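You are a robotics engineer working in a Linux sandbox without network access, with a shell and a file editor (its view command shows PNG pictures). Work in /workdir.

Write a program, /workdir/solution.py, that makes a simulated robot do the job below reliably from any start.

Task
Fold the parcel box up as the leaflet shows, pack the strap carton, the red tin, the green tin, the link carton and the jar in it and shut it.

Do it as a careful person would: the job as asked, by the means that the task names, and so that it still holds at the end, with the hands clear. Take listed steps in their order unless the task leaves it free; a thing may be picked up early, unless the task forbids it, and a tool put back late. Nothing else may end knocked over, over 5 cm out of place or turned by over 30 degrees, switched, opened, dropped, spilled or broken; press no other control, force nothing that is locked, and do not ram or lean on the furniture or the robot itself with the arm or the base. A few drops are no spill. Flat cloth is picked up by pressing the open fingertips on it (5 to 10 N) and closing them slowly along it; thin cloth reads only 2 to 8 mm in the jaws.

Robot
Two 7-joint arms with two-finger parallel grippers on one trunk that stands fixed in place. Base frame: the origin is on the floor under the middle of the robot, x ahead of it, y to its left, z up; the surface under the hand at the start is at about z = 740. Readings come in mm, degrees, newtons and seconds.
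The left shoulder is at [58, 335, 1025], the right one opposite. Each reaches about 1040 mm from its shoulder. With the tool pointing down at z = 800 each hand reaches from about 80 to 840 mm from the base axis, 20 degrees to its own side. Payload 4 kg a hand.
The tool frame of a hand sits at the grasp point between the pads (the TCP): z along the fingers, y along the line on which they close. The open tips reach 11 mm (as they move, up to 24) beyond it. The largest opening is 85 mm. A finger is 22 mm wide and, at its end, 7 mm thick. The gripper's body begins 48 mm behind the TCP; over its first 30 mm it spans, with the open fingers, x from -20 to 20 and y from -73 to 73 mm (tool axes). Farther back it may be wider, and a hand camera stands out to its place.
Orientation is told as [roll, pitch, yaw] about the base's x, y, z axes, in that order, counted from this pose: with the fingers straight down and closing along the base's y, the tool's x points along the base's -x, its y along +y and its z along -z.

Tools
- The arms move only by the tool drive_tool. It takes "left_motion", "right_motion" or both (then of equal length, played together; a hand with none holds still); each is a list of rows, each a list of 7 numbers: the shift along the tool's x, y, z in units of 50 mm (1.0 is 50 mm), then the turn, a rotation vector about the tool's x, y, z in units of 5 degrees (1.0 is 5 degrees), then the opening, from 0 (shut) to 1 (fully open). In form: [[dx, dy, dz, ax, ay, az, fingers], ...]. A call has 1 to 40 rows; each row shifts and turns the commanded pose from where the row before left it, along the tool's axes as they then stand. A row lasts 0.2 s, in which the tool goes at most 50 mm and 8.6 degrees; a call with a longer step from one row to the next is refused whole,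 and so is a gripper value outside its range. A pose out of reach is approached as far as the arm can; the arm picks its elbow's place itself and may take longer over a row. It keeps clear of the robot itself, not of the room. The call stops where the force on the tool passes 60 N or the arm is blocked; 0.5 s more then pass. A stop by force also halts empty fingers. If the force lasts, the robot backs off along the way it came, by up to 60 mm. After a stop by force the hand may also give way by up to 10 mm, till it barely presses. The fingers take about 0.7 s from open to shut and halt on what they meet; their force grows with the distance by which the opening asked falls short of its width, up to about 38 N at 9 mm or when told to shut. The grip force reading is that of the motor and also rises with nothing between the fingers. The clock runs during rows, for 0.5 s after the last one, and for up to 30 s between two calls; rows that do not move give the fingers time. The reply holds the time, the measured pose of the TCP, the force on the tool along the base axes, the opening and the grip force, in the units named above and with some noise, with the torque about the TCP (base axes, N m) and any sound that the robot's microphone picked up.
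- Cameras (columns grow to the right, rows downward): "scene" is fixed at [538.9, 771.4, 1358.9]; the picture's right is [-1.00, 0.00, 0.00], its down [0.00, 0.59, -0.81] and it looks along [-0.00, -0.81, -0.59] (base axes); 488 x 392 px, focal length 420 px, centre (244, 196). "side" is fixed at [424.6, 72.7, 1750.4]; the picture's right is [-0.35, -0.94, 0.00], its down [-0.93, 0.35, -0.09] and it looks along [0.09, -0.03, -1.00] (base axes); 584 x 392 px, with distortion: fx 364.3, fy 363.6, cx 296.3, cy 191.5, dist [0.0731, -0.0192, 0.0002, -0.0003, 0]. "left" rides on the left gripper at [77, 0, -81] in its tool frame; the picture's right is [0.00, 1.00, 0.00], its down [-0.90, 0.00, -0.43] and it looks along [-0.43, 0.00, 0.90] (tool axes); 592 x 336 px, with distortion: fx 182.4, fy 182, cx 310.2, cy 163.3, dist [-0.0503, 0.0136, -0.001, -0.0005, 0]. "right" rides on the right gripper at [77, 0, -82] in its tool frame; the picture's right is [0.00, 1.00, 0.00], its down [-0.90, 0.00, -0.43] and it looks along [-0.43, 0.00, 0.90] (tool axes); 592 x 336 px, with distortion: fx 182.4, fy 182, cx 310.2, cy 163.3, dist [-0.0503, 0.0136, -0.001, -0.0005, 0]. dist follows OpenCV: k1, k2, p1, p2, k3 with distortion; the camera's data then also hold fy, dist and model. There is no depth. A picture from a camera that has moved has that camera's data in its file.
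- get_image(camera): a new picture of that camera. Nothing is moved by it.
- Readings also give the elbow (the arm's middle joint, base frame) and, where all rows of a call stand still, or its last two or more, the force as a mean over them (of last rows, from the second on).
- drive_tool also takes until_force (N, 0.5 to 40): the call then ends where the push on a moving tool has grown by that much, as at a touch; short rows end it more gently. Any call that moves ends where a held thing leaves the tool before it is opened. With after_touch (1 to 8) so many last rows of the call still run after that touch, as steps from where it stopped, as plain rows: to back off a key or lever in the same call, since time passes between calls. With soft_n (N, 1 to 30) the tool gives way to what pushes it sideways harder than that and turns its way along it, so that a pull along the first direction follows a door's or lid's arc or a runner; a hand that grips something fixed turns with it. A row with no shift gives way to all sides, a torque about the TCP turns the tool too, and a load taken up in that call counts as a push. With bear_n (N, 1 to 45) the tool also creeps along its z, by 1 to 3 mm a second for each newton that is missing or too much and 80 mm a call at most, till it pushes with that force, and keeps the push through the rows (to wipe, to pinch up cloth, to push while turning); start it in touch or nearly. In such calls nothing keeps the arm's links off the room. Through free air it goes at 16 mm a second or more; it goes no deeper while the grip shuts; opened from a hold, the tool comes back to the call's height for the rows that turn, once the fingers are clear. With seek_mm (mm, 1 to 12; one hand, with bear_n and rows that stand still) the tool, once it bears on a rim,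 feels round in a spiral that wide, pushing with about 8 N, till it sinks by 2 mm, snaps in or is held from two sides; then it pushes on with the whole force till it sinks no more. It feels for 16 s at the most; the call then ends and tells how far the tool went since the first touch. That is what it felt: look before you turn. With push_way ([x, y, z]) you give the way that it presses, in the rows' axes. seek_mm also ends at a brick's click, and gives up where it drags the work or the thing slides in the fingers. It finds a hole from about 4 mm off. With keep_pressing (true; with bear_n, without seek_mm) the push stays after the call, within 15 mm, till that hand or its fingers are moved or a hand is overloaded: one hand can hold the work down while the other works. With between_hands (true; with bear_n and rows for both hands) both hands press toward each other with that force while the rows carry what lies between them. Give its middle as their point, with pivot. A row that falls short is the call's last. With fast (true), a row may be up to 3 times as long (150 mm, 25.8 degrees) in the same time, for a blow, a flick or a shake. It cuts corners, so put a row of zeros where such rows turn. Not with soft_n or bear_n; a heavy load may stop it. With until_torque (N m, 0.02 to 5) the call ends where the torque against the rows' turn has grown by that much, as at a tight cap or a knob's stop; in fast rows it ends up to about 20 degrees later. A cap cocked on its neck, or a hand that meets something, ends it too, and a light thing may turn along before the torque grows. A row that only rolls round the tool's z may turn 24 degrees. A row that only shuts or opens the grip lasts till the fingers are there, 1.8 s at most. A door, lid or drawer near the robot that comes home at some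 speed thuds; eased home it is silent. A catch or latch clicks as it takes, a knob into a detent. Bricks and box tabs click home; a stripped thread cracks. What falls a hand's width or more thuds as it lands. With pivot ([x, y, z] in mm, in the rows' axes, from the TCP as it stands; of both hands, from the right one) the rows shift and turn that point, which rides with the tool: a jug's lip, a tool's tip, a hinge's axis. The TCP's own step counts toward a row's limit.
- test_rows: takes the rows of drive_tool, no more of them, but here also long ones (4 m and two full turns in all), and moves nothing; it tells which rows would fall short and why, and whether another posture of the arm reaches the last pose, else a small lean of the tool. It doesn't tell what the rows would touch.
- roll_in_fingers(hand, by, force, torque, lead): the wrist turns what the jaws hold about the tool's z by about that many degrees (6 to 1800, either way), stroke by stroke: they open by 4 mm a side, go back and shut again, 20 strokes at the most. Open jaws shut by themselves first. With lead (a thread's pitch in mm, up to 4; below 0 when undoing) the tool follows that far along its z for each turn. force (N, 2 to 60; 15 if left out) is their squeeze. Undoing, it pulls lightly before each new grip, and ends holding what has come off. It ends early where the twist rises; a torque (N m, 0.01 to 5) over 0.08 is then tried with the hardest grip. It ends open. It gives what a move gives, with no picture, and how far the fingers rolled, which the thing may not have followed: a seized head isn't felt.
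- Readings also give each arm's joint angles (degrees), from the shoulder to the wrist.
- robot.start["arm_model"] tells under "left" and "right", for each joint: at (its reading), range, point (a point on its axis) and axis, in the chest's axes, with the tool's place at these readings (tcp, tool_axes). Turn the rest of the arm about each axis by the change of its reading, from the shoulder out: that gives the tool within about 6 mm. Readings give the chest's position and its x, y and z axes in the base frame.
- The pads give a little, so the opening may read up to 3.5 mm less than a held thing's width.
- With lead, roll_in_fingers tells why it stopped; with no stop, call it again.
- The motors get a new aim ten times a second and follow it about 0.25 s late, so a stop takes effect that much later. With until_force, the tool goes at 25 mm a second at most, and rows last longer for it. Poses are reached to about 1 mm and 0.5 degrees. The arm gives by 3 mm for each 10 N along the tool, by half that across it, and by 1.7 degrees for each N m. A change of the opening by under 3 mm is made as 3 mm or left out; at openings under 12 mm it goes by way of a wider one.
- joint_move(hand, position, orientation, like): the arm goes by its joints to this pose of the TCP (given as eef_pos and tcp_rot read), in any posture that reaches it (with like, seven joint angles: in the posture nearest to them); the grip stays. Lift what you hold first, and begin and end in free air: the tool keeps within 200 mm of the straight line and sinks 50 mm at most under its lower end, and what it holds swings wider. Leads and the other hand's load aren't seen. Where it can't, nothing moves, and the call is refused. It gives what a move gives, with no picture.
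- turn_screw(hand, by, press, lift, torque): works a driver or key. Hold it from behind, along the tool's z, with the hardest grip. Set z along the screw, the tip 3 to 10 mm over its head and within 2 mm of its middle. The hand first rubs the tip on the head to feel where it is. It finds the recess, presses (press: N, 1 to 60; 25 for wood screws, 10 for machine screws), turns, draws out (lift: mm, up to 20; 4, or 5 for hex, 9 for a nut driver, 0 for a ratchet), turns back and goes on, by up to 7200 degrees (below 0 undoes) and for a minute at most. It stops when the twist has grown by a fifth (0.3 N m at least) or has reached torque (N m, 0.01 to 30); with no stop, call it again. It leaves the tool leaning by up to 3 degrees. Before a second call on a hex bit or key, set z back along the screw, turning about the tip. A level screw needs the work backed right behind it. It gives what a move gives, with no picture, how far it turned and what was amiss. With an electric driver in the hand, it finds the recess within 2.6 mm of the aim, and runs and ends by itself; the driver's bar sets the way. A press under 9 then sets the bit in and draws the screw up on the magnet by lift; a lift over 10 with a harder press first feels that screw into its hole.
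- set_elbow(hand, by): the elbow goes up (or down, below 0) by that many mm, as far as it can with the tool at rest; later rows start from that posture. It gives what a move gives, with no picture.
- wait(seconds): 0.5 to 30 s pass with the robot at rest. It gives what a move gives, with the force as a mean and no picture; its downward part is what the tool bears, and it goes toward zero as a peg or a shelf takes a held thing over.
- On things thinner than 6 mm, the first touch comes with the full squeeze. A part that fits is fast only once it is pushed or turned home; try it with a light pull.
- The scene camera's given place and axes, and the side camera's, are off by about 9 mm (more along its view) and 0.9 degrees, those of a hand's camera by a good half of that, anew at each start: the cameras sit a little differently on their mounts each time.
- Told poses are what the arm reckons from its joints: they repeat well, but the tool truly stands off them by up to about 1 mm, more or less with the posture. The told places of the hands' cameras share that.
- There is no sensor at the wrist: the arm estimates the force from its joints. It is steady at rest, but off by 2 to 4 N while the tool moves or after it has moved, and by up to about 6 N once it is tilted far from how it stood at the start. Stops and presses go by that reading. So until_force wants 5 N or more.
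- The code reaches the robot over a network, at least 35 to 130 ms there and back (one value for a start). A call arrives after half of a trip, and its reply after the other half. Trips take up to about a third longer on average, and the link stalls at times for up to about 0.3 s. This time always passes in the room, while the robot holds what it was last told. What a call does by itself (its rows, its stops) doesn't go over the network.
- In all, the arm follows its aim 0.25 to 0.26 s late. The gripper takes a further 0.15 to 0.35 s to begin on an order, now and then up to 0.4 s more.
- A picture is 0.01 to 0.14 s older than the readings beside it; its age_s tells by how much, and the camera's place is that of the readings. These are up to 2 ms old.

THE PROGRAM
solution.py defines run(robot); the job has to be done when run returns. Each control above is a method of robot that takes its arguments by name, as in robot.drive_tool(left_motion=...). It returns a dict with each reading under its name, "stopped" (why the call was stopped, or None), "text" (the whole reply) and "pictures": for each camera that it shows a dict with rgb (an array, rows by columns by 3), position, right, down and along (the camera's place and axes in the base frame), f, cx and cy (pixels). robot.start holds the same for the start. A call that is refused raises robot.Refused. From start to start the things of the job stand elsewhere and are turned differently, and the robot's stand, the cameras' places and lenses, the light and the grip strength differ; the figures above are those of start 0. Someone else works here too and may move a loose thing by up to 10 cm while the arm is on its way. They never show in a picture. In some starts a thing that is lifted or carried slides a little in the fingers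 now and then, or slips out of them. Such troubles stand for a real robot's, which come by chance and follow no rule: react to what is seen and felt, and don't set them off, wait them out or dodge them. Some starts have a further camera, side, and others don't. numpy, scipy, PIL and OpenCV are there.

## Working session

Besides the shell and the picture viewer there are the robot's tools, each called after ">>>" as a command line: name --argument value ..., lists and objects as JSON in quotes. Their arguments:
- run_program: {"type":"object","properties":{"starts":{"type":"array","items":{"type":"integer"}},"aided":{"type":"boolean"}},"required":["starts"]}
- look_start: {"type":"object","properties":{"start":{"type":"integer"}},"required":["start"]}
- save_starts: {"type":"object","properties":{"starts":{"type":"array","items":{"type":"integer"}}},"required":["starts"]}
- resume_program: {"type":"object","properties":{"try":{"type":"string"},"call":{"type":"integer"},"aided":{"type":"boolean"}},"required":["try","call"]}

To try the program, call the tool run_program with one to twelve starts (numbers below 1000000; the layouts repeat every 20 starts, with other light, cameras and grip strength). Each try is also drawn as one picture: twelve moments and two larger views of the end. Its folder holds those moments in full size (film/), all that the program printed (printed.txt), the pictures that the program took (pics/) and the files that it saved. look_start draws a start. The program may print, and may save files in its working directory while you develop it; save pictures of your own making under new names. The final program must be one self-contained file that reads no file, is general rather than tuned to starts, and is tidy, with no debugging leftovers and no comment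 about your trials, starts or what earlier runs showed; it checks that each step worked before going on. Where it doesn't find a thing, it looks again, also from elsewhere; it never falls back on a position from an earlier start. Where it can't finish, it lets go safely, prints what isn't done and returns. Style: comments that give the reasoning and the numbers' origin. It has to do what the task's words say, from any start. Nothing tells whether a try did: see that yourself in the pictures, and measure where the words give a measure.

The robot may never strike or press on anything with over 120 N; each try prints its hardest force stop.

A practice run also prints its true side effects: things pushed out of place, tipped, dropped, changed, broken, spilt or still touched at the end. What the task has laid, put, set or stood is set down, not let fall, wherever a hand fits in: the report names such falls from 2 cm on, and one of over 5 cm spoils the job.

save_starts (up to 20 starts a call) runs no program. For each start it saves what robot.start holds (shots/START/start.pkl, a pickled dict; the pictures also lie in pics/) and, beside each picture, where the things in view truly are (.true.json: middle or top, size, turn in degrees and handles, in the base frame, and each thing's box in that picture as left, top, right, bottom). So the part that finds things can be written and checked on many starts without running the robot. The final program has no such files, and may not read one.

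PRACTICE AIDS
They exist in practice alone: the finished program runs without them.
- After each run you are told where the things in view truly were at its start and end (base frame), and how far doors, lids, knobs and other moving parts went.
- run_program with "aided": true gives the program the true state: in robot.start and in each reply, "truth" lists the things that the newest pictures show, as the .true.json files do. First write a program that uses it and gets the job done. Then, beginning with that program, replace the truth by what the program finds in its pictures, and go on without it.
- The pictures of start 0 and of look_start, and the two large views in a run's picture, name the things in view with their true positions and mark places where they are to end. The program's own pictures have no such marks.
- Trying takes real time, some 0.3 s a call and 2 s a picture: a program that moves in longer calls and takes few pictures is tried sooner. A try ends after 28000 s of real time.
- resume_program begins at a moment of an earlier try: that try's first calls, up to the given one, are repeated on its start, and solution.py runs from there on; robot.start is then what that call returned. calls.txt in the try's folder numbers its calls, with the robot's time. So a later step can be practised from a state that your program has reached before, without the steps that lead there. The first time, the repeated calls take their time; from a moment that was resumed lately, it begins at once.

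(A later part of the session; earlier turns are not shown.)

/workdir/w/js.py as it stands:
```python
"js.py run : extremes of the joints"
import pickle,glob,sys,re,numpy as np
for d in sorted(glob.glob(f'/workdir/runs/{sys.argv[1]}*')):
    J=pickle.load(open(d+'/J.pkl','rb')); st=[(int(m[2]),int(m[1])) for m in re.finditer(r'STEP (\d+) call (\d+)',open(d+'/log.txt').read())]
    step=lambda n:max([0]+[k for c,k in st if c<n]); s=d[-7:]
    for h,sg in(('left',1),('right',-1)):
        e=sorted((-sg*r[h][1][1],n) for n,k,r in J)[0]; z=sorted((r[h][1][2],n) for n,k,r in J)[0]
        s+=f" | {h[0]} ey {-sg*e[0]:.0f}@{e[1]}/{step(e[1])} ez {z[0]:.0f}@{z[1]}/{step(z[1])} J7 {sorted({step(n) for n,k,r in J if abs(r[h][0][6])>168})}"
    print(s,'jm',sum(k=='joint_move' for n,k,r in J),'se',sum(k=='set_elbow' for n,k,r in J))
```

```bash
cd /workdir/w; ./lq 085; python3 js.py 085
```

```text
== /workdir/runs/085_start21
STEP 11 call 290 t=753 raising the back wall []
  pic37 n316 share 1.00 box [580.4 -91.4] 90.5 err [-1.6  3.4] -0.5 back=37 lid=8(3)
END 1192.9
== /workdir/runs/085_start24
STEP 12 call 313 t=816 packing the strap carton []
 HITCH it came down on something ['line 1410, in set_down', 'line 1440, in stow', 'line 1431, in bring']
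  pic47 n350 share 0.51 box [560.7 143.9] 252.0 err [14.  -1.5] -0.0
  pic49 n354 share 0.99 box [556.2 131.4] 252.0 err [ 0.8 -1. ] -0.0
 RETRY 1
  inbox pic50 False off [-56.9  92.8] 71 tilt 5
 HITCH it was not found ['line 1439, in stow']
  pic82 n431 share 1.00 box [555.6 132.6] 252.0 err [ 1.7 -0.1] -0.0
 RETRY 2
  inbox pic83 False off [-56.9  93.4] 71 tilt 5
 HITCH it was not found ['line 1439, in stow']
  pic115 n509 share 1.00 box [555.8 132.6] 252.0 err [ 1.8 -0.2] -0.0
 RETRY 3
  inbox pic116 False off [-56.7  92.8] 71 tilt 5
 HITCH it was not found ['line 1439, in stow']
  pic148 n589 share 1.00 box [555.8 132.5] 252.0 err [ 1.7 -0.3] -0.0
 RETRY 4
  inbox pic149 False off [-56.7  92.7] 71 tilt 5
 HITCH it was not found ['line 1439, in stow']
FAILED packing the strap carton did not work
END 1645.3
== /workdir/runs/085_start31
END 1153.6
== /workdir/runs/085_start32
STEP 1 call 24 t=68 folding a side [-1]
  pic9 n51 share 1.00 box [467.9 -69. ] 256.8 err [1.  0.3] 0.2 S-=0 FE-=0 BE-=2
 RETRY 1
   TXT 68 stopped in row 4 (right hand): the held thing left the tool; the commanded pose is now the measured one
END 1209.9
== /workdir/runs/085_start33
END 1128.8
== /workdir/runs/085_start35
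STEP 7 call 192 t=508 sliding the box [410]
   TXT 205 stopped in row 4 (right hand): the force on the tool passed its limit at 60 N (the readings are from after the stop); the commanded pose is now the measured one
 HITCH stopped in row 4 (right hand): the force on the tool passed its limit at 60 N (the readings are from after the stop); the commanded pose is now the measured one ['line 1073, in slide']
  pic29 n211 share 1.00 box [458.2  -4.2] 270.1 err [-0.2 -0.2] -0.1
 RETRY 1
STEP 12 call 338 t=851 packing the strap carton []
 HITCH it is no longer where it was ['line 1439, in stow']
  pic52 n363 share 1.00 box [419.7  -2.2] 270.4 err [-0.2  0.3] -0.4
 RETRY 1
  inbox pic53 False off [-255.4  130.9] -71 tilt 0
END 1247.8
== /workdir/runs/085_start36
STEP 3 call 79 t=191 folding two ears [1]
   TXT 94 stopped in row 7 (right hand): the force on the tool passed its limit at 69 N (the readings are from after the stop); the commanded pose is now the measured one
 HITCH stopped in row 7 (right hand): the force on the tool passed its limit at 69 N (the readings are from after the stop); the commanded pose is now the measured one ['line 1007, in fold_ears']
  pic13 n102 share 1.00 box [ 397.6 -113.6] 267.5 err [-0.7  1.4] -0.5 S+=105(72) FE+=87(82) BE+=21(-17)
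 RETRY 1
   TXT 110 stopped in row 8 (right hand): the force on the tool passed its limit at 66 N (the readings are from after the stop); the commanded pose is now the measured one
 HITCH stopped in row 8 (right hand): the force on the tool passed its limit at 66 N (the readings are from after the stop); the commanded pose is now the measured one ['line 1007, in fold_ears']
  pic15 n117 share 0.99 box [ 398.6 -114.4] 267.6 err [-0.5  1.4] 0.4 S+=105(72) FE+=87(82) BE+=21(-17)
 RETRY 2
   TXT 125 stopped in row 8 (right hand): the force on the tool passed its limit at 65 N (the readings are from after the stop); the commanded pose is now the measured one
 HITCH stopped in row 8 (right hand): the force on the tool passed its limit at 65 N (the readings are from after the stop); the commanded pose is now the measured one ['line 1007, in fold_ears']
  pic17 n132 share 1.00 box [ 399.  -115.1] 267.6 err [-0.2  2. ] 0.4 S+=105(72) FE+=87(82) BE+=21(-17)
 RETRY 3
   TXT 140 stopped in row 8 (right hand): the force on the tool passed its limit at 65 N (the readings are from after the stop); the commanded pose is now the measured one
 HITCH stopped in row 8 (right hand): the force on the tool passed its limit at 65 N (the readings are from after the stop); the commanded pose is now the measured one ['line 1007, in fold_ears']
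  pic19 n147 share 1.00 box [ 399.5 -115.7] 267.7 err [-0.8  1.5] 0.3 S+=105(72) FE+=87(82) BE+=24(-17)
 RETRY 4
   TXT 156 stopped in row 7 (right hand): the force on the tool passed its limit at 67 N (the readings are from after the stop); the commanded pose is now the measured one
 HITCH stopped in row 7 (right hand): the force on the tool passed its limit at 67 N (the readings are from after the stop); the commanded pose is now the measured one ['line 1007, in fold_ears']
FAILED folding two ears did not work
END 378.5
start21 | l ey 350@318/12 ez 1174@343/12 J7 [] | r ey -414@70/2 ez 1208@166/6 J7 [0] jm 1 se 10
start24 | l ey 397@548/12 ez 1232@166/6 J7 [] | r ey -497@1/0 ez 1145@271/10 J7 [0] jm 2 se 20
start31 | l ey 356@318/12 ez 1144@280/10 J7 [] | r ey -423@1/0 ez 1259@238/8 J7 [] jm 3 se 17
start32 | l ey 355@2/0 ez 1151@297/10 J7 [] | r ey -372@42/1 ez 1198@420/16 J7 [0] jm 1 se 14
start33 | l ey 362@71/2 ez 1255@257/9 J7 [0] | r ey -356@1/0 ez 1146@275/10 J7 [] jm 2 se 8
start35 | l ey 383@2/0 ez 1260@279/9 J7 [0] | r ey -373@1/0 ez 1141@298/10 J7 [] jm 2 se 14
start36 | l ey 339@48/1 ez 1305@25/0 J7 [] | r ey -415@32/1 ez 1322@94/3 J7 [] jm 1 se 9
```

```bash
cd /workdir/w; ls; wc -l p/*.py; cat mk; cat lq; cat lg
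```

```text
__pycache__
a.png
all_scene0.png
all_scene1.png
all_side0.png
all_side1.png
b.png
build.py
c.png
ck_ajar.pkl
ck_backup.pkl
ck_down.pkl
ck_dragged.pkl
ck_ears.pkl
ck_flap.pkl
ck_front.pkl
ck_front2.pkl
ck_over.pkl
ck_pinched.pkl
ck_rolled.pkl
ck_sides.pkl
ck_tucked.pkl
ck_up.pkl
ck_upright.pkl
ck_wings.pkl
cov.pkl
cov.py
dev.py
dv.py
ed.py
ex.py
grip.png
jarset.pkl
jarset.py
jj.py
js.py
jt.pkl
jt.py
jt2.py
jt3.pkl
jt3.py
lg
lq
mk
mont.py
ortho.npy
ortho.py
outl.py
p
q18.pkl
rect.py
show.py
sol.py
t.py
t2.py
t3.py
t4.py
t5.py
t6.py
t7.py
t8.py
truth17.pkl
up.py
  147 p/a_model.py
  229 p/b_vision.py
  167 p/c_rig.py
  111 p/c_things.py
  197 p/d_job.py
  402 p/e_fold.py
  278 p/f_pack.py
 1531 total
#!/bin/bash
# mk [run ckN [extra python line]] : writes the dev stub
ck=None; pre="j.survey(),"
if [ -n "$1" ]; then ck="'$(ls -d /workdir/runs/$1*)/ck$2.pkl'"; pre=""; grep "^STEP $2 " $(ls -d /workdir/runs/$1*)/log.txt; fi
python3 /workdir/w/build.py
cat > /workdir/solution.py <<F
import sys; sys.path.insert(0,'/workdir/w')
from dv import *
import dv
def run(robot):
    j=make(robot,Packer,$ck)
    $3
    guard(j,lambda:(${pre}j.fold(),j.pack()))
F
#!/bin/bash
# short logs of run N: only trouble, with the step it belongs to
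for d in $(ls -d /workdir/runs/$1*); do echo "== $d"; python3 - $d <<'F'
import sys,re
step=None;last=''
for l in open(sys.argv[1]+'/log.txt').read().split('\n'):
    if l.startswith('STEP'): step=l; continue
    if 'held thing left the tool' in l and step and 'packing' not in step: continue
    if 'hardest press' in l and 'leant' not in l and 'stopped' not in l: continue
    if 'as far as the arm can: row 1' in l and 'stopped' not in l or 'changed by as much as was asked' in l or 'heard: click' in l: continue
    bad=any(k in l for k in('HITCH','RETRY','FAILED','TXT','END'))
    m=re.search(r'share ([\d.]+) box .* err \[\s*(\S+)\s+(\S+)\s*\] (\S+)',l)
    if m and 'packing' not in (step or '') and (float(m[1])<0.85 or max(abs(float(m[2])),abs(float(m[3])))>3 or abs(float(m[4]))>1.5): bad=True
    m=re.search(r'inbox \S+ (\w+) off \[\s*(\S+)\s+(\S+)\s*\]',l)
    if m and (m[1]!='True' or max(abs(float(m[2])),abs(float(m[3])))>4): bad=True
    if bad:
        if step and 'END' not in l: print(step); step=None
        if 'RETRY' in l and last: print(last[:150])
        print(re.sub(r'File "/workdir/w/sol.py", ','',l)[:260]); last=''
    elif l.strip(): last=l
F
done
#!/bin/bash
# last n logs
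for d in $(ls -d /workdir/runs/* | tail -${1:-1}); do echo "== $d"; grep -v "held thing left the tool\|changed by as much as was asked" $d/log.txt; done
```

```bash
cd /workdir/w; cat p/a_model.py p/b_vision.py
```

```text
"""Fold the parcel box, pack the five things and shut the lid.

One hand holds the light card down while the other bends a panel with its shut fingertips.
The hand cameras are calibrated on the flat blank; after that a model of the card, fitted to
its outline against the table, tells where the box is and how far each crease stands.
Units: mm, degrees, newtons.
"""
import re

import cv2
import numpy as np
from scipy.ndimage import map_coordinates
from scipy.spatial.transform import Rotation

X, Y, Z = np.eye(3)
HANDS = ("left", "right")
OTHER = {"left": "right", "right": "left"}
SIGN = {"left": 1, "right": -1}          # the sign of y on a hand's own side


class Hitch(Exception):
    """A step did not go as it should."""


def sind(a):
    return np.sin(np.radians(a))


def cosd(a):
    return np.cos(np.radians(a))


def wrap(a):
    return (a + 180.0) % 360.0 - 180.0


def heading(v):
    return float(np.degrees(np.arctan2(v[1], v[0])))


def level(a):
    """The horizontal unit vector of a heading."""
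    return np.array([cosd(a), sind(a), 0.0])


def turned(axis, a):
    return Rotation.from_rotvec(np.radians(a) * np.asarray(axis, float)).as_matrix()


# ---------------------------------------------------------------------------------------------
# The card. Box frame: origin under the middle of the base, x along the long side, y toward the
# lid. The figures are the blank's cutting pattern, as measured in hand camera pictures.
# ---------------------------------------------------------------------------------------------
CARD = 3.0                               # thickness; the creases lie at half of it
WALL = 43.0                              # from crease to edge or crease, for all four walls
SIDE_X, EAR_Y, BASE_Y = 106.5, 65.7, 69.0
WING_X, FLAP_Y, TUCK = 102.0, 240.0, 35.0    # TUCK: the depth of the wings and the flap
LID = FLAP_Y - BASE_Y - WALL
FRONT_EDGE = -159.7


def _pattern():
    """name: (parent, a point of its crease, the way from the crease to its edge, outline)."""
    def whole(half):
        return half + [(-x, y) for x, y in half[::-1]]
    cut = {
        "base": (None, (0, 0), (0, 1), whole([(SIDE_X, -BASE_Y), (SIDE_X, BASE_Y)])),
        "front": ("base", (0, -BASE_Y), (0, -1), whole([(108, -112), (108, -BASE_Y)])),
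        "top": ("front", (0, -112), (0, -1), whole([(104, -119), (104, -112)])),
        "inner": ("top", (0, -119), (0, -1), whole([(100.7, FRONT_EDGE), (103.7, -119)])),
        "back": ("base", (0, BASE_Y), (0, 1), whole([(SIDE_X, BASE_Y), (SIDE_X, 112)])),
        "lid": ("back", (0, 112), (0, 1), whole([(WING_X, 112), (WING_X, FLAP_Y)])),
        "flap": ("lid", (0, FLAP_Y), (0, 1), whole([(96.5, FLAP_Y), (85.5, 275.3)])),
    }
    for s in (-1, 1):
        for name, parent, crease, way, outline in (
            ("side", "base", (SIDE_X, 0), (1, 0), [(SIDE_X, -66), (149.5, -66), (149.5, 66), (SIDE_X, 66)]),
            ("front ear", ("side", s), (0, -EAR_Y), (0, -1),
             [(110, -66), (147.7, -66), (147.7, -100.5), (138, -120.8), (110, -120.8)]),
            ("back ear", ("side", s), (0, EAR_Y), (0, 1),
             [(110, 66), (147.7, 66), (147.7, 97), (137.5, 116.5), (110, 116.5)]),
            ("wing", "lid", (WING_X, 0), (1, 0),
             [(WING_X, 119), (108, 120.2), (113.8, 123.4), (123.3, 132.8), (130.5, 143.5), (137, 158),
              (137, 221), (WING_X, 235)]),
            ("tab", "inner", (0, 0), (0, -1), [(41, FRONT_EDGE), (76, FRONT_EDGE), (76, -162.7), (41, -162.7)]),
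        ):
            cut[name, s] = (parent, (s * crease[0], crease[1]), (s * way[0], way[1]),
                            [(s * x, y) for x, y in outline])
    return cut


PATTERN = _pattern()


def _rim():
    """Points every 5 mm along all outlines: their panel, place and the edge's direction."""
    panel, place, along = [], [], []
    for i, (_, _, _, outline) in enumerate(PATTERN.values()):
        for a, b in zip(np.array(outline, float), np.roll(outline, -1, 0)):
            length = np.linalg.norm(b - a)
            for t in np.arange(3.5, length - 3, 5.0):
                panel.append(i)
                place.append([*(a + (b - a) * t / length), 0])
                along.append([*(b - a) / length, 0])
    return np.array(panel), np.array(place), np.array(along)


RIM_PANEL, RIM_PLACE, RIM_ALONG = _rim()


class Box:
    """Where the card lies, and the angle of each crease (0 is flat, 90 is square)."""

    def __init__(self, origin, yaw, angles=()):
        self.origin, self.yaw, self.angles = np.array(origin, float), float(yaw), dict(angles)

    def but(self, angles=(), shift=(0, 0), turn=0.0):
        return Box(self.origin + [*shift[:2], 0], self.yaw + turn, {**self.angles, **dict(angles)})

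    def world(self, point):
        return self.origin + np.asarray(point, float) @ turned(Z, self.yaw).T

    def local(self, point):
        return (np.asarray(point, float) - self.origin) @ turned(Z, self.yaw)

    def panels(self):
        """For each panel the turn and shift that take its flat place to its true one."""
        placed = {None: (turned(Z, self.yaw), self.origin)}
        for name, (parent, crease, way, _) in PATTERN.items():
            R, t = placed[parent]
            # The three creases of the rolled front spring back about alike, so one angle serves them.
            if angle := self.angles.get("front" if name in ("top", "inner") else name):
                fold = turned((way[1], -way[0], 0), angle)
                pivot = np.array([*crease, CARD / 2])
                R, t = R @ fold, t + R @ (pivot - fold @ pivot)
            placed[name] = (R, t)
        return [placed[name] for name in PATTERN]

    def solids(self):
        """The corners of each panel, on both of its faces."""
        return [np.array([(x, y, z) for x, y in outline for z in (0, CARD)]) @ R.T + t
                for (R, t), (_, _, _, outline) in zip(self.panels(), PATTERN.values())]

    def carry(self, panel, flat, shift=1):
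        """Points of the flat blank, each on its panel, in the base frame (directions: shift=0)."""
        R, t = (np.array(part) for part in zip(*self.panels()))
        return np.einsum("nij,nj->ni", R[panel], flat) + shift * t[panel]


# ---------------------------------------------------------------------------------------------
# Pictures. Everything is compared on the table's plane: a picture is laid onto it, and a model
# is cast onto it from the camera's place like a shadow.
# ---------------------------------------------------------------------------------------------
class Grid:
    """A square of cells on the table; rows run along x and columns along y."""

    def __init__(self, centre, half, cell):
        self.cell, self.size = cell, int(2 * half / cell) + 1
        self.corner = np.array([centre[0] - half, centre[1] - half])
        self.z = centre[2]

    def points(self):
        steps = np.arange(self.size) * self.cell
        x, y = np.meshgrid(self.corner[0] + steps, self.corner[1] + steps, indexing="ij")
        return np.stack([x, y, np.full_like(x, self.z)], -1)

    def place(self, row, column):
        return np.array([*(self.corner + self.cell * np.array([row, column])), self.z])

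    def read(self, layer, points, outside=0.0):
        index = (np.asarray(points)[..., :2] - self.corner) / self.cell
        return map_coordinates(layer, np.moveaxis(index, -1, 0), order=1, cval=outside, output=float)

    def draw(self, shapes):
        """The union of the convex hulls of sets of points."""
        layer = np.zeros((self.size, self.size), np.uint8)
        for shape in shapes:
            corners = np.round((shape[:, 1::-1] - self.corner[::-1]) * 16 / self.cell).astype(np.int32)
            cv2.fillConvexPoly(layer, cv2.convexHull(corners), 1, shift=4)
        return layer


def cast(points, eye, z):
    """Where the rays from the eye through the points meet the plane at height z."""
    rays = points - eye
    return eye + rays * ((z - eye[2]) / np.minimum(rays[..., 2:], -1.0))


def peak(values, low, high):
    """The commonest value between two bounds."""
    counts, edges = np.histogram(values, np.arange(low, high, 0.02))
    return edges[np.argmax(np.convolve(counts, [1, 2, 3, 2, 1], "same"))] + 0.01


class View:
    """A picture and its camera. mount: how a hand's camera truly sits, as a shift and a turn."""

    def __init__(self, picture, table, mount=None, edge=None, gap=0.0):
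        self.told = np.array(picture["position"], float)
        self.told_axes = np.array([picture[k] for k in ("right", "down", "along")], float).T
        self.focal = np.array([picture["f"], picture.get("fy", picture["f"])], float)
        self.centre = np.array([picture["cx"], picture["cy"]], float)
        self.dist = np.array(picture.get("dist", np.zeros(5)), float)
        self.table, self.edge, self.mount = table, edge, np.zeros(6) if mount is None else mount
        # Colours as log ratios: a colour cast then only shifts them, and shade hardly does.
        red, green, blue = np.moveaxis(np.log(cv2.GaussianBlur(
            np.asarray(picture["rgb"], np.float32), (0, 0), 0.6) + 6), -1, 0)
        self.light = (red + green + blue) / 3
        warmth, tint = red - blue, green - (red + blue) / 2
        lit = self.light > np.log(45)
        # The table is the bluest large area, and the card is 0.6 to 1.1 warmer than that.
        bluest = np.percentile(warmth[lit], 2)
        cool = peak(warmth[lit], bluest - 0.05, bluest + 0.2)
        on_table = lit & (np.abs(warmth - cool) < 0.08)
        span = peak(warmth[lit] - cool, 0.52, 1.3) if np.mean(warmth[lit] > cool + 0.52) > 0.03 else 0.68
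        self.warmth = (warmth - cool) / span        # table 0, white and grey about 0.4, card 1
        self.tint = (tint - np.median(tint[on_table])) / span
        self.light -= np.median(self.light[on_table])
        if mount is not None:
            # Each finger, 114 mm from the lens, fills half a wedge at the bottom of a hand's picture.
            down, across = (np.indices(red.shape).T - self.centre[::-1]).T / self.focal[0]
            beyond = np.abs(across) - gap / 2 / 114
            self.warmth[(down > 0.1 + 0.6 * np.maximum(beyond - 0.1, 0)) & ((beyond > -0.04) | (down > 0.6))] = np.nan

    def camera(self, mount=None):
        mount = self.mount if mount is None else mount
        return self.told + self.told_axes @ mount[:3], self.told_axes @ turned(mount[3:], 1.0)

    @property
    def eye(self):
        return self.camera()[0]

    def pixels(self, points):
        eye, axes = self.camera()
        ray = (points - eye) @ axes
        x, y = np.moveaxis(ray[..., :2] / np.maximum(ray[..., 2:], 1e-3), -1, 0)
        k1, k2, p1, p2, k3 = self.dist
        r = np.minimum(x * x + y * y, 5.0)          # the lens formula holds only about the picture
        gain = 1 + r * (k1 + r * (k2 + r * k3))
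        bent = np.stack([x * gain + 2 * p1 * x * y + p2 * (r + 2 * x * x),
                         y * gain + p1 * (r + 2 * y * y) + 2 * p2 * x * y], -1)
        return np.clip(bent * self.focal + self.centre, -1e4, 1e4)

    def colours(self, points):
        """Warmth, tint and light at points of the room; NaN outside the picture."""
        uv = self.pixels(points).astype(np.float32)
        return [cv2.remap(layer.astype(np.float32), uv[..., 0], uv[..., 1], cv2.INTER_LINEAR,
                          borderValue=np.nan) for layer in (self.warmth, self.tint, self.light)]

    def kinds(self, points):
        """Two masks: where card shows, and where bare table does. Dark things are neither."""
        warmth, tint, light = self.colours(points)
        card = (warmth > 0.68) & (warmth < 2.1) & (np.abs(tint) < 0.3) & (light > -1.1)
        if self.edge is not None:                    # the floor has nearly the card's colour
            card &= points[..., 0] > self.edge(points[..., 1])
        bare = (warmth < 0.24) & (np.abs(tint) < 0.14) & (light > -0.8) & (light < 0.6)
        return card, bare

    def evidence(self, grid):
        card, bare = self.kinds(grid.points())
        return card.astype(np.float32) - bare

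    def shadow(self, solids, grid):
        eye = self.eye
        return grid.draw([cast(solid, eye, grid.z) for solid in solids])


def search(views, box, yaws, half):
    """The best place for the box's outline within a square, over a list of turns."""
    area, best = Grid(box.origin, half + 320, 4.0), (-np.inf, box)
    stamp = Grid(box.origin, 320, 4.0)
    seen = [view.evidence(area) for view in views]
    for turn in yaws:
        solids = box.but(turn=turn).solids()
        score = 0
        for view, evidence in zip(views, seen):
            inside = view.shadow(solids, stamp)
            # Card inside the outline counts, and so does bare table in a band around it.
            band = cv2.dilate(inside, np.ones((9, 9), np.uint8))
            score = score + cv2.matchTemplate(evidence, 2.0 * inside.astype(np.float32) - band, cv2.TM_CCORR)
        cell = np.unravel_index(np.argmax(score), score.shape)
        if score[cell] > best[0]:
            best = (score[cell], box.but(shift=np.array(cell) * 4.0 - half, turn=turn))
    return best[1]


def scan(views, box, name, angles):
    """The box with that angle of one crease which explains the pictures best.

    Where they tell nothing, the angle that was expected wins: each degree off it costs half a cell.
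    """
    grid = Grid(box.world((0, 55, 0)), 330, 1.5)
    seen = [view.evidence(grid) for view in views]
    tries = [box.but({name: float(a)}) for a in angles]
    scores = [sum((evidence * view.shadow(solids, grid)).sum() for view, evidence in zip(views, seen))
              for solids in (option.solids() for option in tries)]
    return tries[int(np.argmax(scores - 0.5 * np.abs(angles - box.angles.get(name, 0))))]


def edge_matches(view, box):
    """Pairs the box's outline with the card's edge in a picture.

    Gives the panels and flat places of the outline's points, the outward normals, the rays (in
    the camera's axes) on which the edge was seen, the size of a pixel there, and how many points
    had a clear view but no edge.
    """
    eye, axes = view.camera()
    grid = Grid(box.world((0, 55, 0)), 400, 1.0)
    inside = view.shadow(box.solids(), grid)
    low, high = (cast(box.carry(RIM_PANEL, RIM_PLACE + Z * z), eye, grid.z) for z in (0, CARD))
    along = cast(box.carry(RIM_PANEL, RIM_PLACE + RIM_ALONG), eye, grid.z) - low
    normal = np.cross(along, Z) / np.maximum(np.linalg.norm(along, axis=1, keepdims=True), 1e-6)
    normal *= np.where(grid.read(inside, low + 5 * normal) > grid.read(inside, low - 5 * normal), -1, 1)[:, None]
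    upper = np.sum((high - low) * normal, 1) > 0
    point = np.where(upper[:, None], high, low)
    keep = np.linalg.norm(along, axis=1) > 0.5
    for offset, wanted in ((-8, 1), (-3, 1), (2, 0), (5, 0), (9, 0)):
        keep &= np.abs(grid.read(inside, point + offset * normal) - wanted) < 0.3
    pixel = 1 / np.maximum(np.linalg.norm(view.pixels(point + normal) - view.pixels(point), axis=1), 1e-3)
    index = np.flatnonzero(keep & (pixel < 4))
    if not len(index):
        return None
    offsets = np.linspace(-10, 10, 41)
    across = point[index, None] + offsets[:, None] * normal[index, None]
    card, bare = view.kinds(across)
    warmth = np.nan_to_num(view.colours(across)[0])
    clear = (card | bare).sum(1) > 41 - 8 * pixel[index] - 3
    found = clear & card[:, :4].all(1) & bare[:, -4:].all(1)
    missed = int(np.sum(clear & ((card.sum(1) > 32) | (bare.sum(1) > 32)) & ~found))
    step = np.clip(np.argmax(warmth < 0.5, 1), 1, None)
    before, after = (warmth[np.arange(len(index)), k] for k in (step - 1, step))
    offset = offsets[step - 1] + 0.5 * (before - 0.5) / np.maximum(before - after, 1e-6)
    index, offset = index[found], offset[found]
    rays = (point[index] + offset[:, None] * normal[index] - eye) @ axes
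    flat = RIM_PLACE[index] + Z * CARD * upper[index, None]
    return RIM_PANEL[index], flat, normal[index], rays, pixel[index], missed


def fit(views, box, slack=(), calibrate=False):
    """Fits the box's outline to the card's edges. Gives the box and the share of edge that agrees.

    slack names the creases that may move, each with how far (a standard deviation). With
    calibrate the views' mounts are fitted too, in place.
    """
    slack = dict(slack)
    mounts = list({id(view.mount): view.mount for view in views}.values()) if calibrate else []
    # The mounts are told to about 5 mm and 0.5 degrees.
    spread = np.array([30, 30, 10, *slack.values(), *[5, 5, 5, 0.5, 0.5, 0.5] * len(mounts)], float)
    guess = np.concatenate([np.zeros(3 + len(slack)), *mounts])

    def unpack(v):
        angles = {name: box.angles.get(name, 0) + d for name, d in zip(slack, v[3:])}
        return box.but(angles, v[:2], v[2]), dict(zip(map(id, mounts), v[3 + len(slack):].reshape(-1, 6)))

    def errors(v, pairs):
        model, sits = unpack(v)
        parts = []
        for view, (panel, flat, normal, rays, pixel, _) in pairs:
            eye, axes = view.camera(sits.get(id(view.mount)))
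            gap = cast(eye + rays @ axes.T, eye, view.table) - cast(model.carry(panel, flat), eye, view.table)
            parts.append(np.sum(gap * normal, 1) / pixel)
        return np.concatenate(parts)

    for width in (3.0, 1.5, 0.8, 0.6):              # pixels; errors beyond it count less and less
        pairs = [(view, match) for view in views if (match := edge_matches(view, unpack(guess)[0]))]
        if sum(len(match[0]) for _, match in pairs) < 30:
            return box, 0.0
        for _ in range(2):
            error = errors(guess, pairs)
            slope = np.stack([(errors(guess + 0.01 * d, pairs) - error) / 0.01 for d in np.eye(len(guess))], 1)
            weighted = slope.T / (1 + (error / width) ** 2)
            guess = guess - np.linalg.solve(weighted @ slope + np.diag(spread ** -2), weighted @ error + guess / spread ** 2)
        for mount in mounts:
            mount[:] = unpack(guess)[1][id(mount)]
    error = errors(guess, pairs)
    return unpack(guess)[0], np.sum(np.abs(error) < 1.5) / (len(error) + sum(match[5] for _, match in pairs))
```

```bash
cd /workdir/w; cat p/c_rig.py p/c_things.py
```

```text
# ---------------------------------------------------------------------------------------------
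# The arms.
# ---------------------------------------------------------------------------------------------
DOWN = np.diag([-1.0, 1.0, -1.0])        # the tool's axes at roll, pitch and yaw 0
STROKE = 85.3                            # the jaws' largest opening
CAMERA_OUT, CAMERA_UP = 77.0, 105.0      # the hand camera, from the shut fingertips
WRIST = 309.5                            # from the TCP back to the wrist, by the arm model
NEAREST, FARTHEST = 262.0, 712.0         # shoulder to wrist; the elbow's ends are at 243 and 735


def tip_length(gap):
    """How far the fingertips lie beyond the TCP: they swing on links, from 24 mm shut to 11 open."""
    return 24.1 - 0.535 * (65.9 - np.sqrt(66.6 ** 2 - (9.6 + gap / 2) ** 2))


class Pose:
    """A hand by the middle of its fingertips, the heading of its camera, its lean and its gap.

    lean is a horizontal vector: the way in which the tool's top leans, and by how many degrees.
    """

    def __init__(self, tip, camera, lean=(0, 0, 0), gap=0.0):
        self.tip, self.camera, self.gap = np.array(tip, float), float(camera), float(gap)
        self.lean = np.array([lean[0], lean[1], 0.0])
        self.axes = turned(np.cross(Z, self.lean), 1.0) @ turned(Z, camera + 180) @ DOWN
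        self.tcp = self.tip - self.axes[:, 2] * tip_length(self.gap)

    @classmethod
    def of(cls, tcp, axes, gap):
        up = -axes[:, 2]
        lean = level(heading(up)) * np.degrees(np.arccos(np.clip(up[2], -1, 1)))
        camera = heading(turned(np.cross(Z, lean), -1.0) @ axes[:, 0])
        return cls(tcp - up * tip_length(gap), camera, lean, gap)

    def but(self, shift=(0, 0, 0), z=None, **changes):
        tip = self.tip + shift
        if z is not None:
            tip[2] = z
        return Pose(**{"tip": tip, "camera": self.camera, "lean": self.lean, "gap": self.gap, **changes})

    def opened(self, gap):
        """The same place of the hand, with another gap."""
        return Pose.of(self.tcp, self.axes, gap)

    @property
    def wrist(self):
        return self.tcp - self.axes[:, 2] * WRIST


class Rig:
    """Turns way points into rows. It keeps the commanded poses, since rows count from those."""

    def __init__(self, robot):
        self.robot, self.last, self.clicks = robot, robot.start, 0
        chest, axes = np.array(self.last["chest position"]), np.array(self.last["chest axes"])
        self.shoulder = {h: chest + np.array(self.last["arm_model"][h]["point"][1]) @ axes for h in HANDS}
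        self.aim = {h: self.pose(h, min(self.gap(h), STROKE)) for h in HANDS}

    def gap(self, hand):
        return max(float(self.last[hand + "_finger_gap"]), 0.0)

    def pose(self, hand, gap=None):
        """The measured pose, with the tips where they are at the given gap (else the one asked)."""
        axes = Rotation.from_euler("xyz", self.last[hand + "_tcp_rot"], degrees=True).as_matrix() @ DOWN
        return Pose.of(np.array(self.last[hand + "_eef_pos"], float), axes, self.aim[hand].gap if gap is None else gap)

    def lag(self, hand):
        """How far the hand stands off its commanded pose: a finer sense of touch than the force."""
        return self.pose(hand).tip - self.aim[hand].tip

    def force(self, hand):
        return np.array(self.last.get(hand + "_mean force", self.last[hand + "_ft_force"]), float)

    def span(self, hand, pose):
        return float(np.linalg.norm(pose.wrist - self.shoulder[hand]))

    def in_reach(self, hand, pose):
        """The pose, moved level toward the shoulder or away from it if the elbow's range asks for that."""
        outward = level(heading(pose.wrist - self.shoulder[hand]))
        for _ in range(150):
            span = self.span(hand, pose)
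            if NEAREST <= span <= FARTHEST:
                break
            pose = pose.but(np.sign(NEAREST - span) * 3 * outward)
        return pose

    def drift(self, hand):
        """How far the elbow is beside the line from shoulder to wrist, and the first joint turned off it.

        Left alone, both grow with the hand's turns, till the elbow meets a wall or the joint its end.
        """
        arm = heading(self.aim[hand].wrist - self.shoulder[hand])
        aside = (np.array(self.last[hand + "_elbow"]) - self.shoulder[hand]) @ level(arm + 90)
        return abs(aside), abs(self.last[hand + "_joint angles"][0] + SIGN[hand] * arm)

    def set_posture(self, hand):
        """Undoes the drift by a move of the joints. The tool may swing out, so it needs room."""
        pose, (aside, twist) = self.aim[hand], self.drift(hand)
        arm = heading(pose.wrist - self.shoulder[hand])
        if aside > 60 or twist > 45:
            self.last = self.robot.joint_move(
                hand=hand, position=pose.tcp.tolist(),
                orientation=Rotation.from_matrix(pose.axes @ DOWN).as_euler("xyz", degrees=True).tolist(),
                like=[-SIGN[hand] * arm, 15, 0, 105, 0, 60, -SIGN[hand] * wrap(pose.camera - arm)])
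            self.aim[hand] = self.pose(hand)

    def wait(self, seconds):
        self.last = self.robot.wait(seconds=seconds)

    def move(self, hand, *way, step=40.0, still=0, laden=False, **options):
        """Takes a hand through way points, in rows of at most step mm and 8 degrees.

        A stop or a pose out of reach raises Hitch, except for a stop that the options ask for.
        """
        rows, ends, now = [], [], self.aim[hand]
        for goal in way:
            turn = Rotation.from_matrix(now.axes.T @ goal.axes).as_rotvec(degrees=True)
            count = int(max(np.linalg.norm(goal.tcp - now.tcp) / step, np.linalg.norm(turn) / 8)) + 1
            for k in range(count):
                shift = (goal.tcp - now.tcp) @ now.axes @ turned(turn, k / count) / count
                rows.append([*map(float, shift / 50), *map(float, turn / count / 5),
                             float(np.clip(goal.gap / STROKE, 0, 1))])
            ends.append(len(rows))
            now = goal
        rows += [[0.0] * 6 + rows[-1][6:]] * still
        for first in range(0, len(rows), 40):
            part = rows[first:first + 40]
            self.last = self.robot.drive_tool(**{hand + "_motion": part}, **options)
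            text = self.last["text"]
            self.clicks += text.count("click")
            stop = self.last["stopped"] or ("out of reach" in text and "a pose is out of reach")
            if not stop:
                continue
            # The robot then counts on from where the hand is; so it does for the other, if it names it.
            row = min(int(found[1]), len(part)) if (found := re.search(r"stopped in row (\d+)", text)) else len(part)
            self.aim[hand] = self.pose(hand, part[row - 1][6] * STROKE)
            if OTHER[hand] + " hand" in stop:
                self.aim[OTHER[hand]] = self.pose(OTHER[hand])
            if "until_force" in options and "as much as was asked" in stop:
                return
            if laden or "left the tool" not in stop:
                raise Hitch(stop)
            # Card that had spread the fingers was taken for a load; the move just goes on.
            rest = [goal for goal, end in zip(way, ends) if end >= first + row] or way[-1:]
            return self.move(hand, *rest, step=step, still=still, **options)
        self.aim[hand] = now

    def fly(self, hand, goal, height, **options):
        """Takes a hand up to a height, over, and down to a goal.

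        The wrist's roll ends where the camera would face the arm's own elbow, so the hand turns
        the way round that doesn't pass there.
        """
        if self.drift(hand)[0] > 80:
            self.last = self.robot.set_elbow(hand=hand, by=300)      # at its highest it is over that line
        start = self.aim[hand]
        roll = -SIGN[hand] * self.last[hand + "_joint angles"][6]
        arm = [heading(pose.wrist - self.shoulder[hand]) - 8 * SIGN[hand] for pose in (start, goal)]
        first = arm[0] + roll + wrap(start.camera - arm[0] - roll)
        last = arm[1] + wrap(goal.camera - arm[1])
        a, b = (pose.but(z=max(pose.tip[2], height)) for pose in (start, goal))
        count = int(max(abs(last - first) / 60, np.linalg.norm(b.tip - a.tip) / 120)) + 1
        way = [Pose(a.tip + (b.tip - a.tip) * t, first + (last - first) * t, a.lean + (b.lean - a.lean) * t,
                    b.gap if t else a.gap) for t in np.linspace(0, 1, count + 1)]
        self.move(hand, *[self.in_reach(hand, pose) for pose in way], goal, **options)


# ---------------------------------------------------------------------------------------------
# The things to pack.
# ---------------------------------------------------------------------------------------------
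BITE = 14.0                              # the fingertips go this far down from a thing's top


class Thing:
    """A thing that stands on the table: a block, or a can if it is as long as wide.

    zones paint its top, from the rim inward: between which distances from the outline it has
    which warmth, tint and light. limit lies midway between its own misfit in poor light and that of
    what looks most like it. place is where it goes in the box, and turn its long side's heading.
    """

    def __init__(self, name, size, zones, limit, place, turn):
        self.name, self.zones, self.limit, self.place, self.turn = name, zones, limit, place, turn
        self.length, self.width, self.height = size
        self.round = self.length == self.width

    def inset(self, points, yaw):
        """How far points, counted from its middle, lie inside its outline."""
        x, y, _ = np.abs(np.moveaxis(points @ turned(Z, yaw), -1, 0))
        return self.width / 2 - np.hypot(x, y) if self.round else np.minimum(self.length / 2 - x, self.width / 2 - y)

    def solid(self, foot, yaw):
        outline = ([level(a) / 2 for a in range(0, 360, 10)] if self.round else
                   [(x, y, 0) for x in (-0.5, 0.5) for y in (-0.5, 0.5)])
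        outline = foot + (np.array(outline) * [self.length, self.width, 0]) @ turned(Z, yaw).T
        return np.concatenate([outline, outline + Z * self.height])

    def grip(self, foot, camera, pitch, margin):
        """The fingers around it, with a margin to each side, pitched about the line on which they close."""
        return Pose(foot + Z * (self.height - BITE), camera, pitch * level(camera), self.width + 2 * margin)

    def shading(self, light, stamp, rim, middle):
        """The misfit of the contrast between its middle and its rim, which holds in shade too."""
        return 2 * (cv2.filter2D(light, -1, middle - rim) - self.zones[1][2][2] + self.zones[0][2][2]) ** 2

    def spot(self, view, centre, half, alone=True):
        """The likeliest place for it in a square around a foot point: (misfit, foot, yaw).

        A misfit under 1 is a match. If it stands alone, bare table must show around it.
        """
        grid, stamp = Grid(centre + Z * self.height, half + 70, 2.0), Grid((0, 0, 0), 70, 2.0).points()
        points = grid.points()
        colours = np.nan_to_num(np.stack(view.colours(points), -1), nan=-9)
        # Strong colours vary more with blur, and light with the hand's shadow and with glare.
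        errors = [np.minimum(np.sum(((colours - (warmth, tint, light)) / (
            0.14 + 0.35 * abs(warmth), 0.1 + 0.5 * abs(tint), 1.3)) ** 2, -1), 3).astype(np.float32)
            for _, _, (warmth, tint, light) in self.zones]
        bare = view.kinds(points)[1].astype(np.float32)
        # Nearly level rays show walls, not tops.
        slant = np.linalg.norm((points - view.eye)[..., :2], axis=-1) / (view.eye[2] - grid.z)
        best = (np.inf, centre, 0.0)
        for yaw in [0] if self.round else range(0, 180, 6):
            inset = self.inset(stamp, yaw)
            rim, middle, around = (zone / zone.sum() for low, high, *_ in (*self.zones, (-14, -5))
                                   for zone in [((inset >= low) & (inset <= high)).astype(np.float32)])
            misfit = (0.5 * cv2.filter2D(errors[0], -1, rim) + 0.5 * cv2.filter2D(errors[1], -1, middle)
                      + self.shading(colours[..., 2], stamp, rim, middle) + np.maximum(slant - 0.8, 0) ** 2
                      + alone * 2 * (1 - cv2.filter2D(bare, -1, around)) ** 2)[35:-35, 35:-35] / self.limit
            row, column = np.unravel_index(np.argmin(misfit), misfit.shape)
            if misfit[row, column] < best[0]:
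                best = (float(misfit[row, column]), grid.place(row + 35, column + 35) - Z * self.height, float(yaw))
        return best

    def measure(self, view, foot, yaw):
        """Its foot point and yaw more exactly, by its whole outline in the colour of its rim."""
        rim = np.array(self.zones[0][2][:2]) * 0.8
        for reach, turns in ((12, np.arange(-20, 21, 4)), (3, np.arange(-4, 4.1, 0.5))):
            area, stamp = Grid(foot, 80 + reach, 0.5), Grid(foot, 80, 0.5)
            share = np.stack(view.colours(area.points())[:2], -1) @ rim / (rim @ rim)
            evidence = np.nan_to_num(np.clip(2 * share - 1, -1, 1)).astype(np.float32)
            turns = [0] if self.round else turns
            scores = []
            for turn in turns:
                inside = view.shadow([self.solid(foot, yaw + turn)], stamp)
                scores.append(cv2.matchTemplate(evidence, inside.astype(np.float32), cv2.TM_CCORR))
            # Blur makes the peak flat, so its middle is taken.
            scores = np.array(scores)
            weight = np.maximum(scores - scores.max() + 60, 0)
            turn, row, column = np.indices(scores.shape).reshape(3, -1) @ weight.ravel() / weight.sum()
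            foot = foot + np.array([0.5 * row - reach, 0.5 * column - reach, 0])
            yaw += np.interp(turn, range(len(turns)), turns)
        return foot, yaw


class Jar(Thing):
    """It is hardly more coloured than a stain on the table, but has a white ring all round its dark label."""

    def shading(self, light, stamp, rim, middle):
        inset, angle = self.inset(stamp, 0), np.degrees(np.arctan2(stamp[..., 1], stamp[..., 0]))
        contrasts = []
        for toward in range(0, 360, 60):
            ring, label = ((np.abs(wrap(angle - toward)) <= 30) & (inset >= low) & (inset <= high)
                           for low, high in ((-0.5, 2.7), (3.5, 7.5)))
            contrasts.append(cv2.filter2D(light, -1, (ring / ring.sum() - label / label.sum()).astype(np.float32)))
        return 1.2 * np.exp(-10 * np.maximum(np.min(contrasts, 0), -0.1))


# Sizes and colours are measured in close pictures. The places leave 5 mm beside each thing for
# opening the fingers, which are 14 mm thick, and keep clear of where the wings and the flap go in.
THINGS = (
    Thing("strap carton", (100, 28, 19), [(1, 8, (0.44, 0, -0.65)), (11, 14, (0.76, 0.07, -0.25))], 0.9, (-40, -23), 0),
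    Thing("red tin", (51, 51, 24), [(1, 4, (1.7, -0.62, -0.8)), (14, 26, (0.46, 0.03, 0.3))], 1.4, (-50, 25), 90),
    Thing("green tin", (51, 51, 24), [(1, 4, (-0.17, 0.66, -0.5)), (13, 26, (0.32, -0.02, -0.3))], 1.3, (50, 25), 90),
    Thing("link carton", (42, 28, 19), [(1, 4, (1.65, 0.44, 0.05)), (5, 14, (1.9, 0.52, 0))], 0.9, (52, -26), 90),
    Jar("jar", (33, 33, 28), [(0, 3, (0.3, 0.01, 0.15)), (5, 17, (0.18, 0.04, -0.3))], 0.9, (0, 33), 0),
)
```

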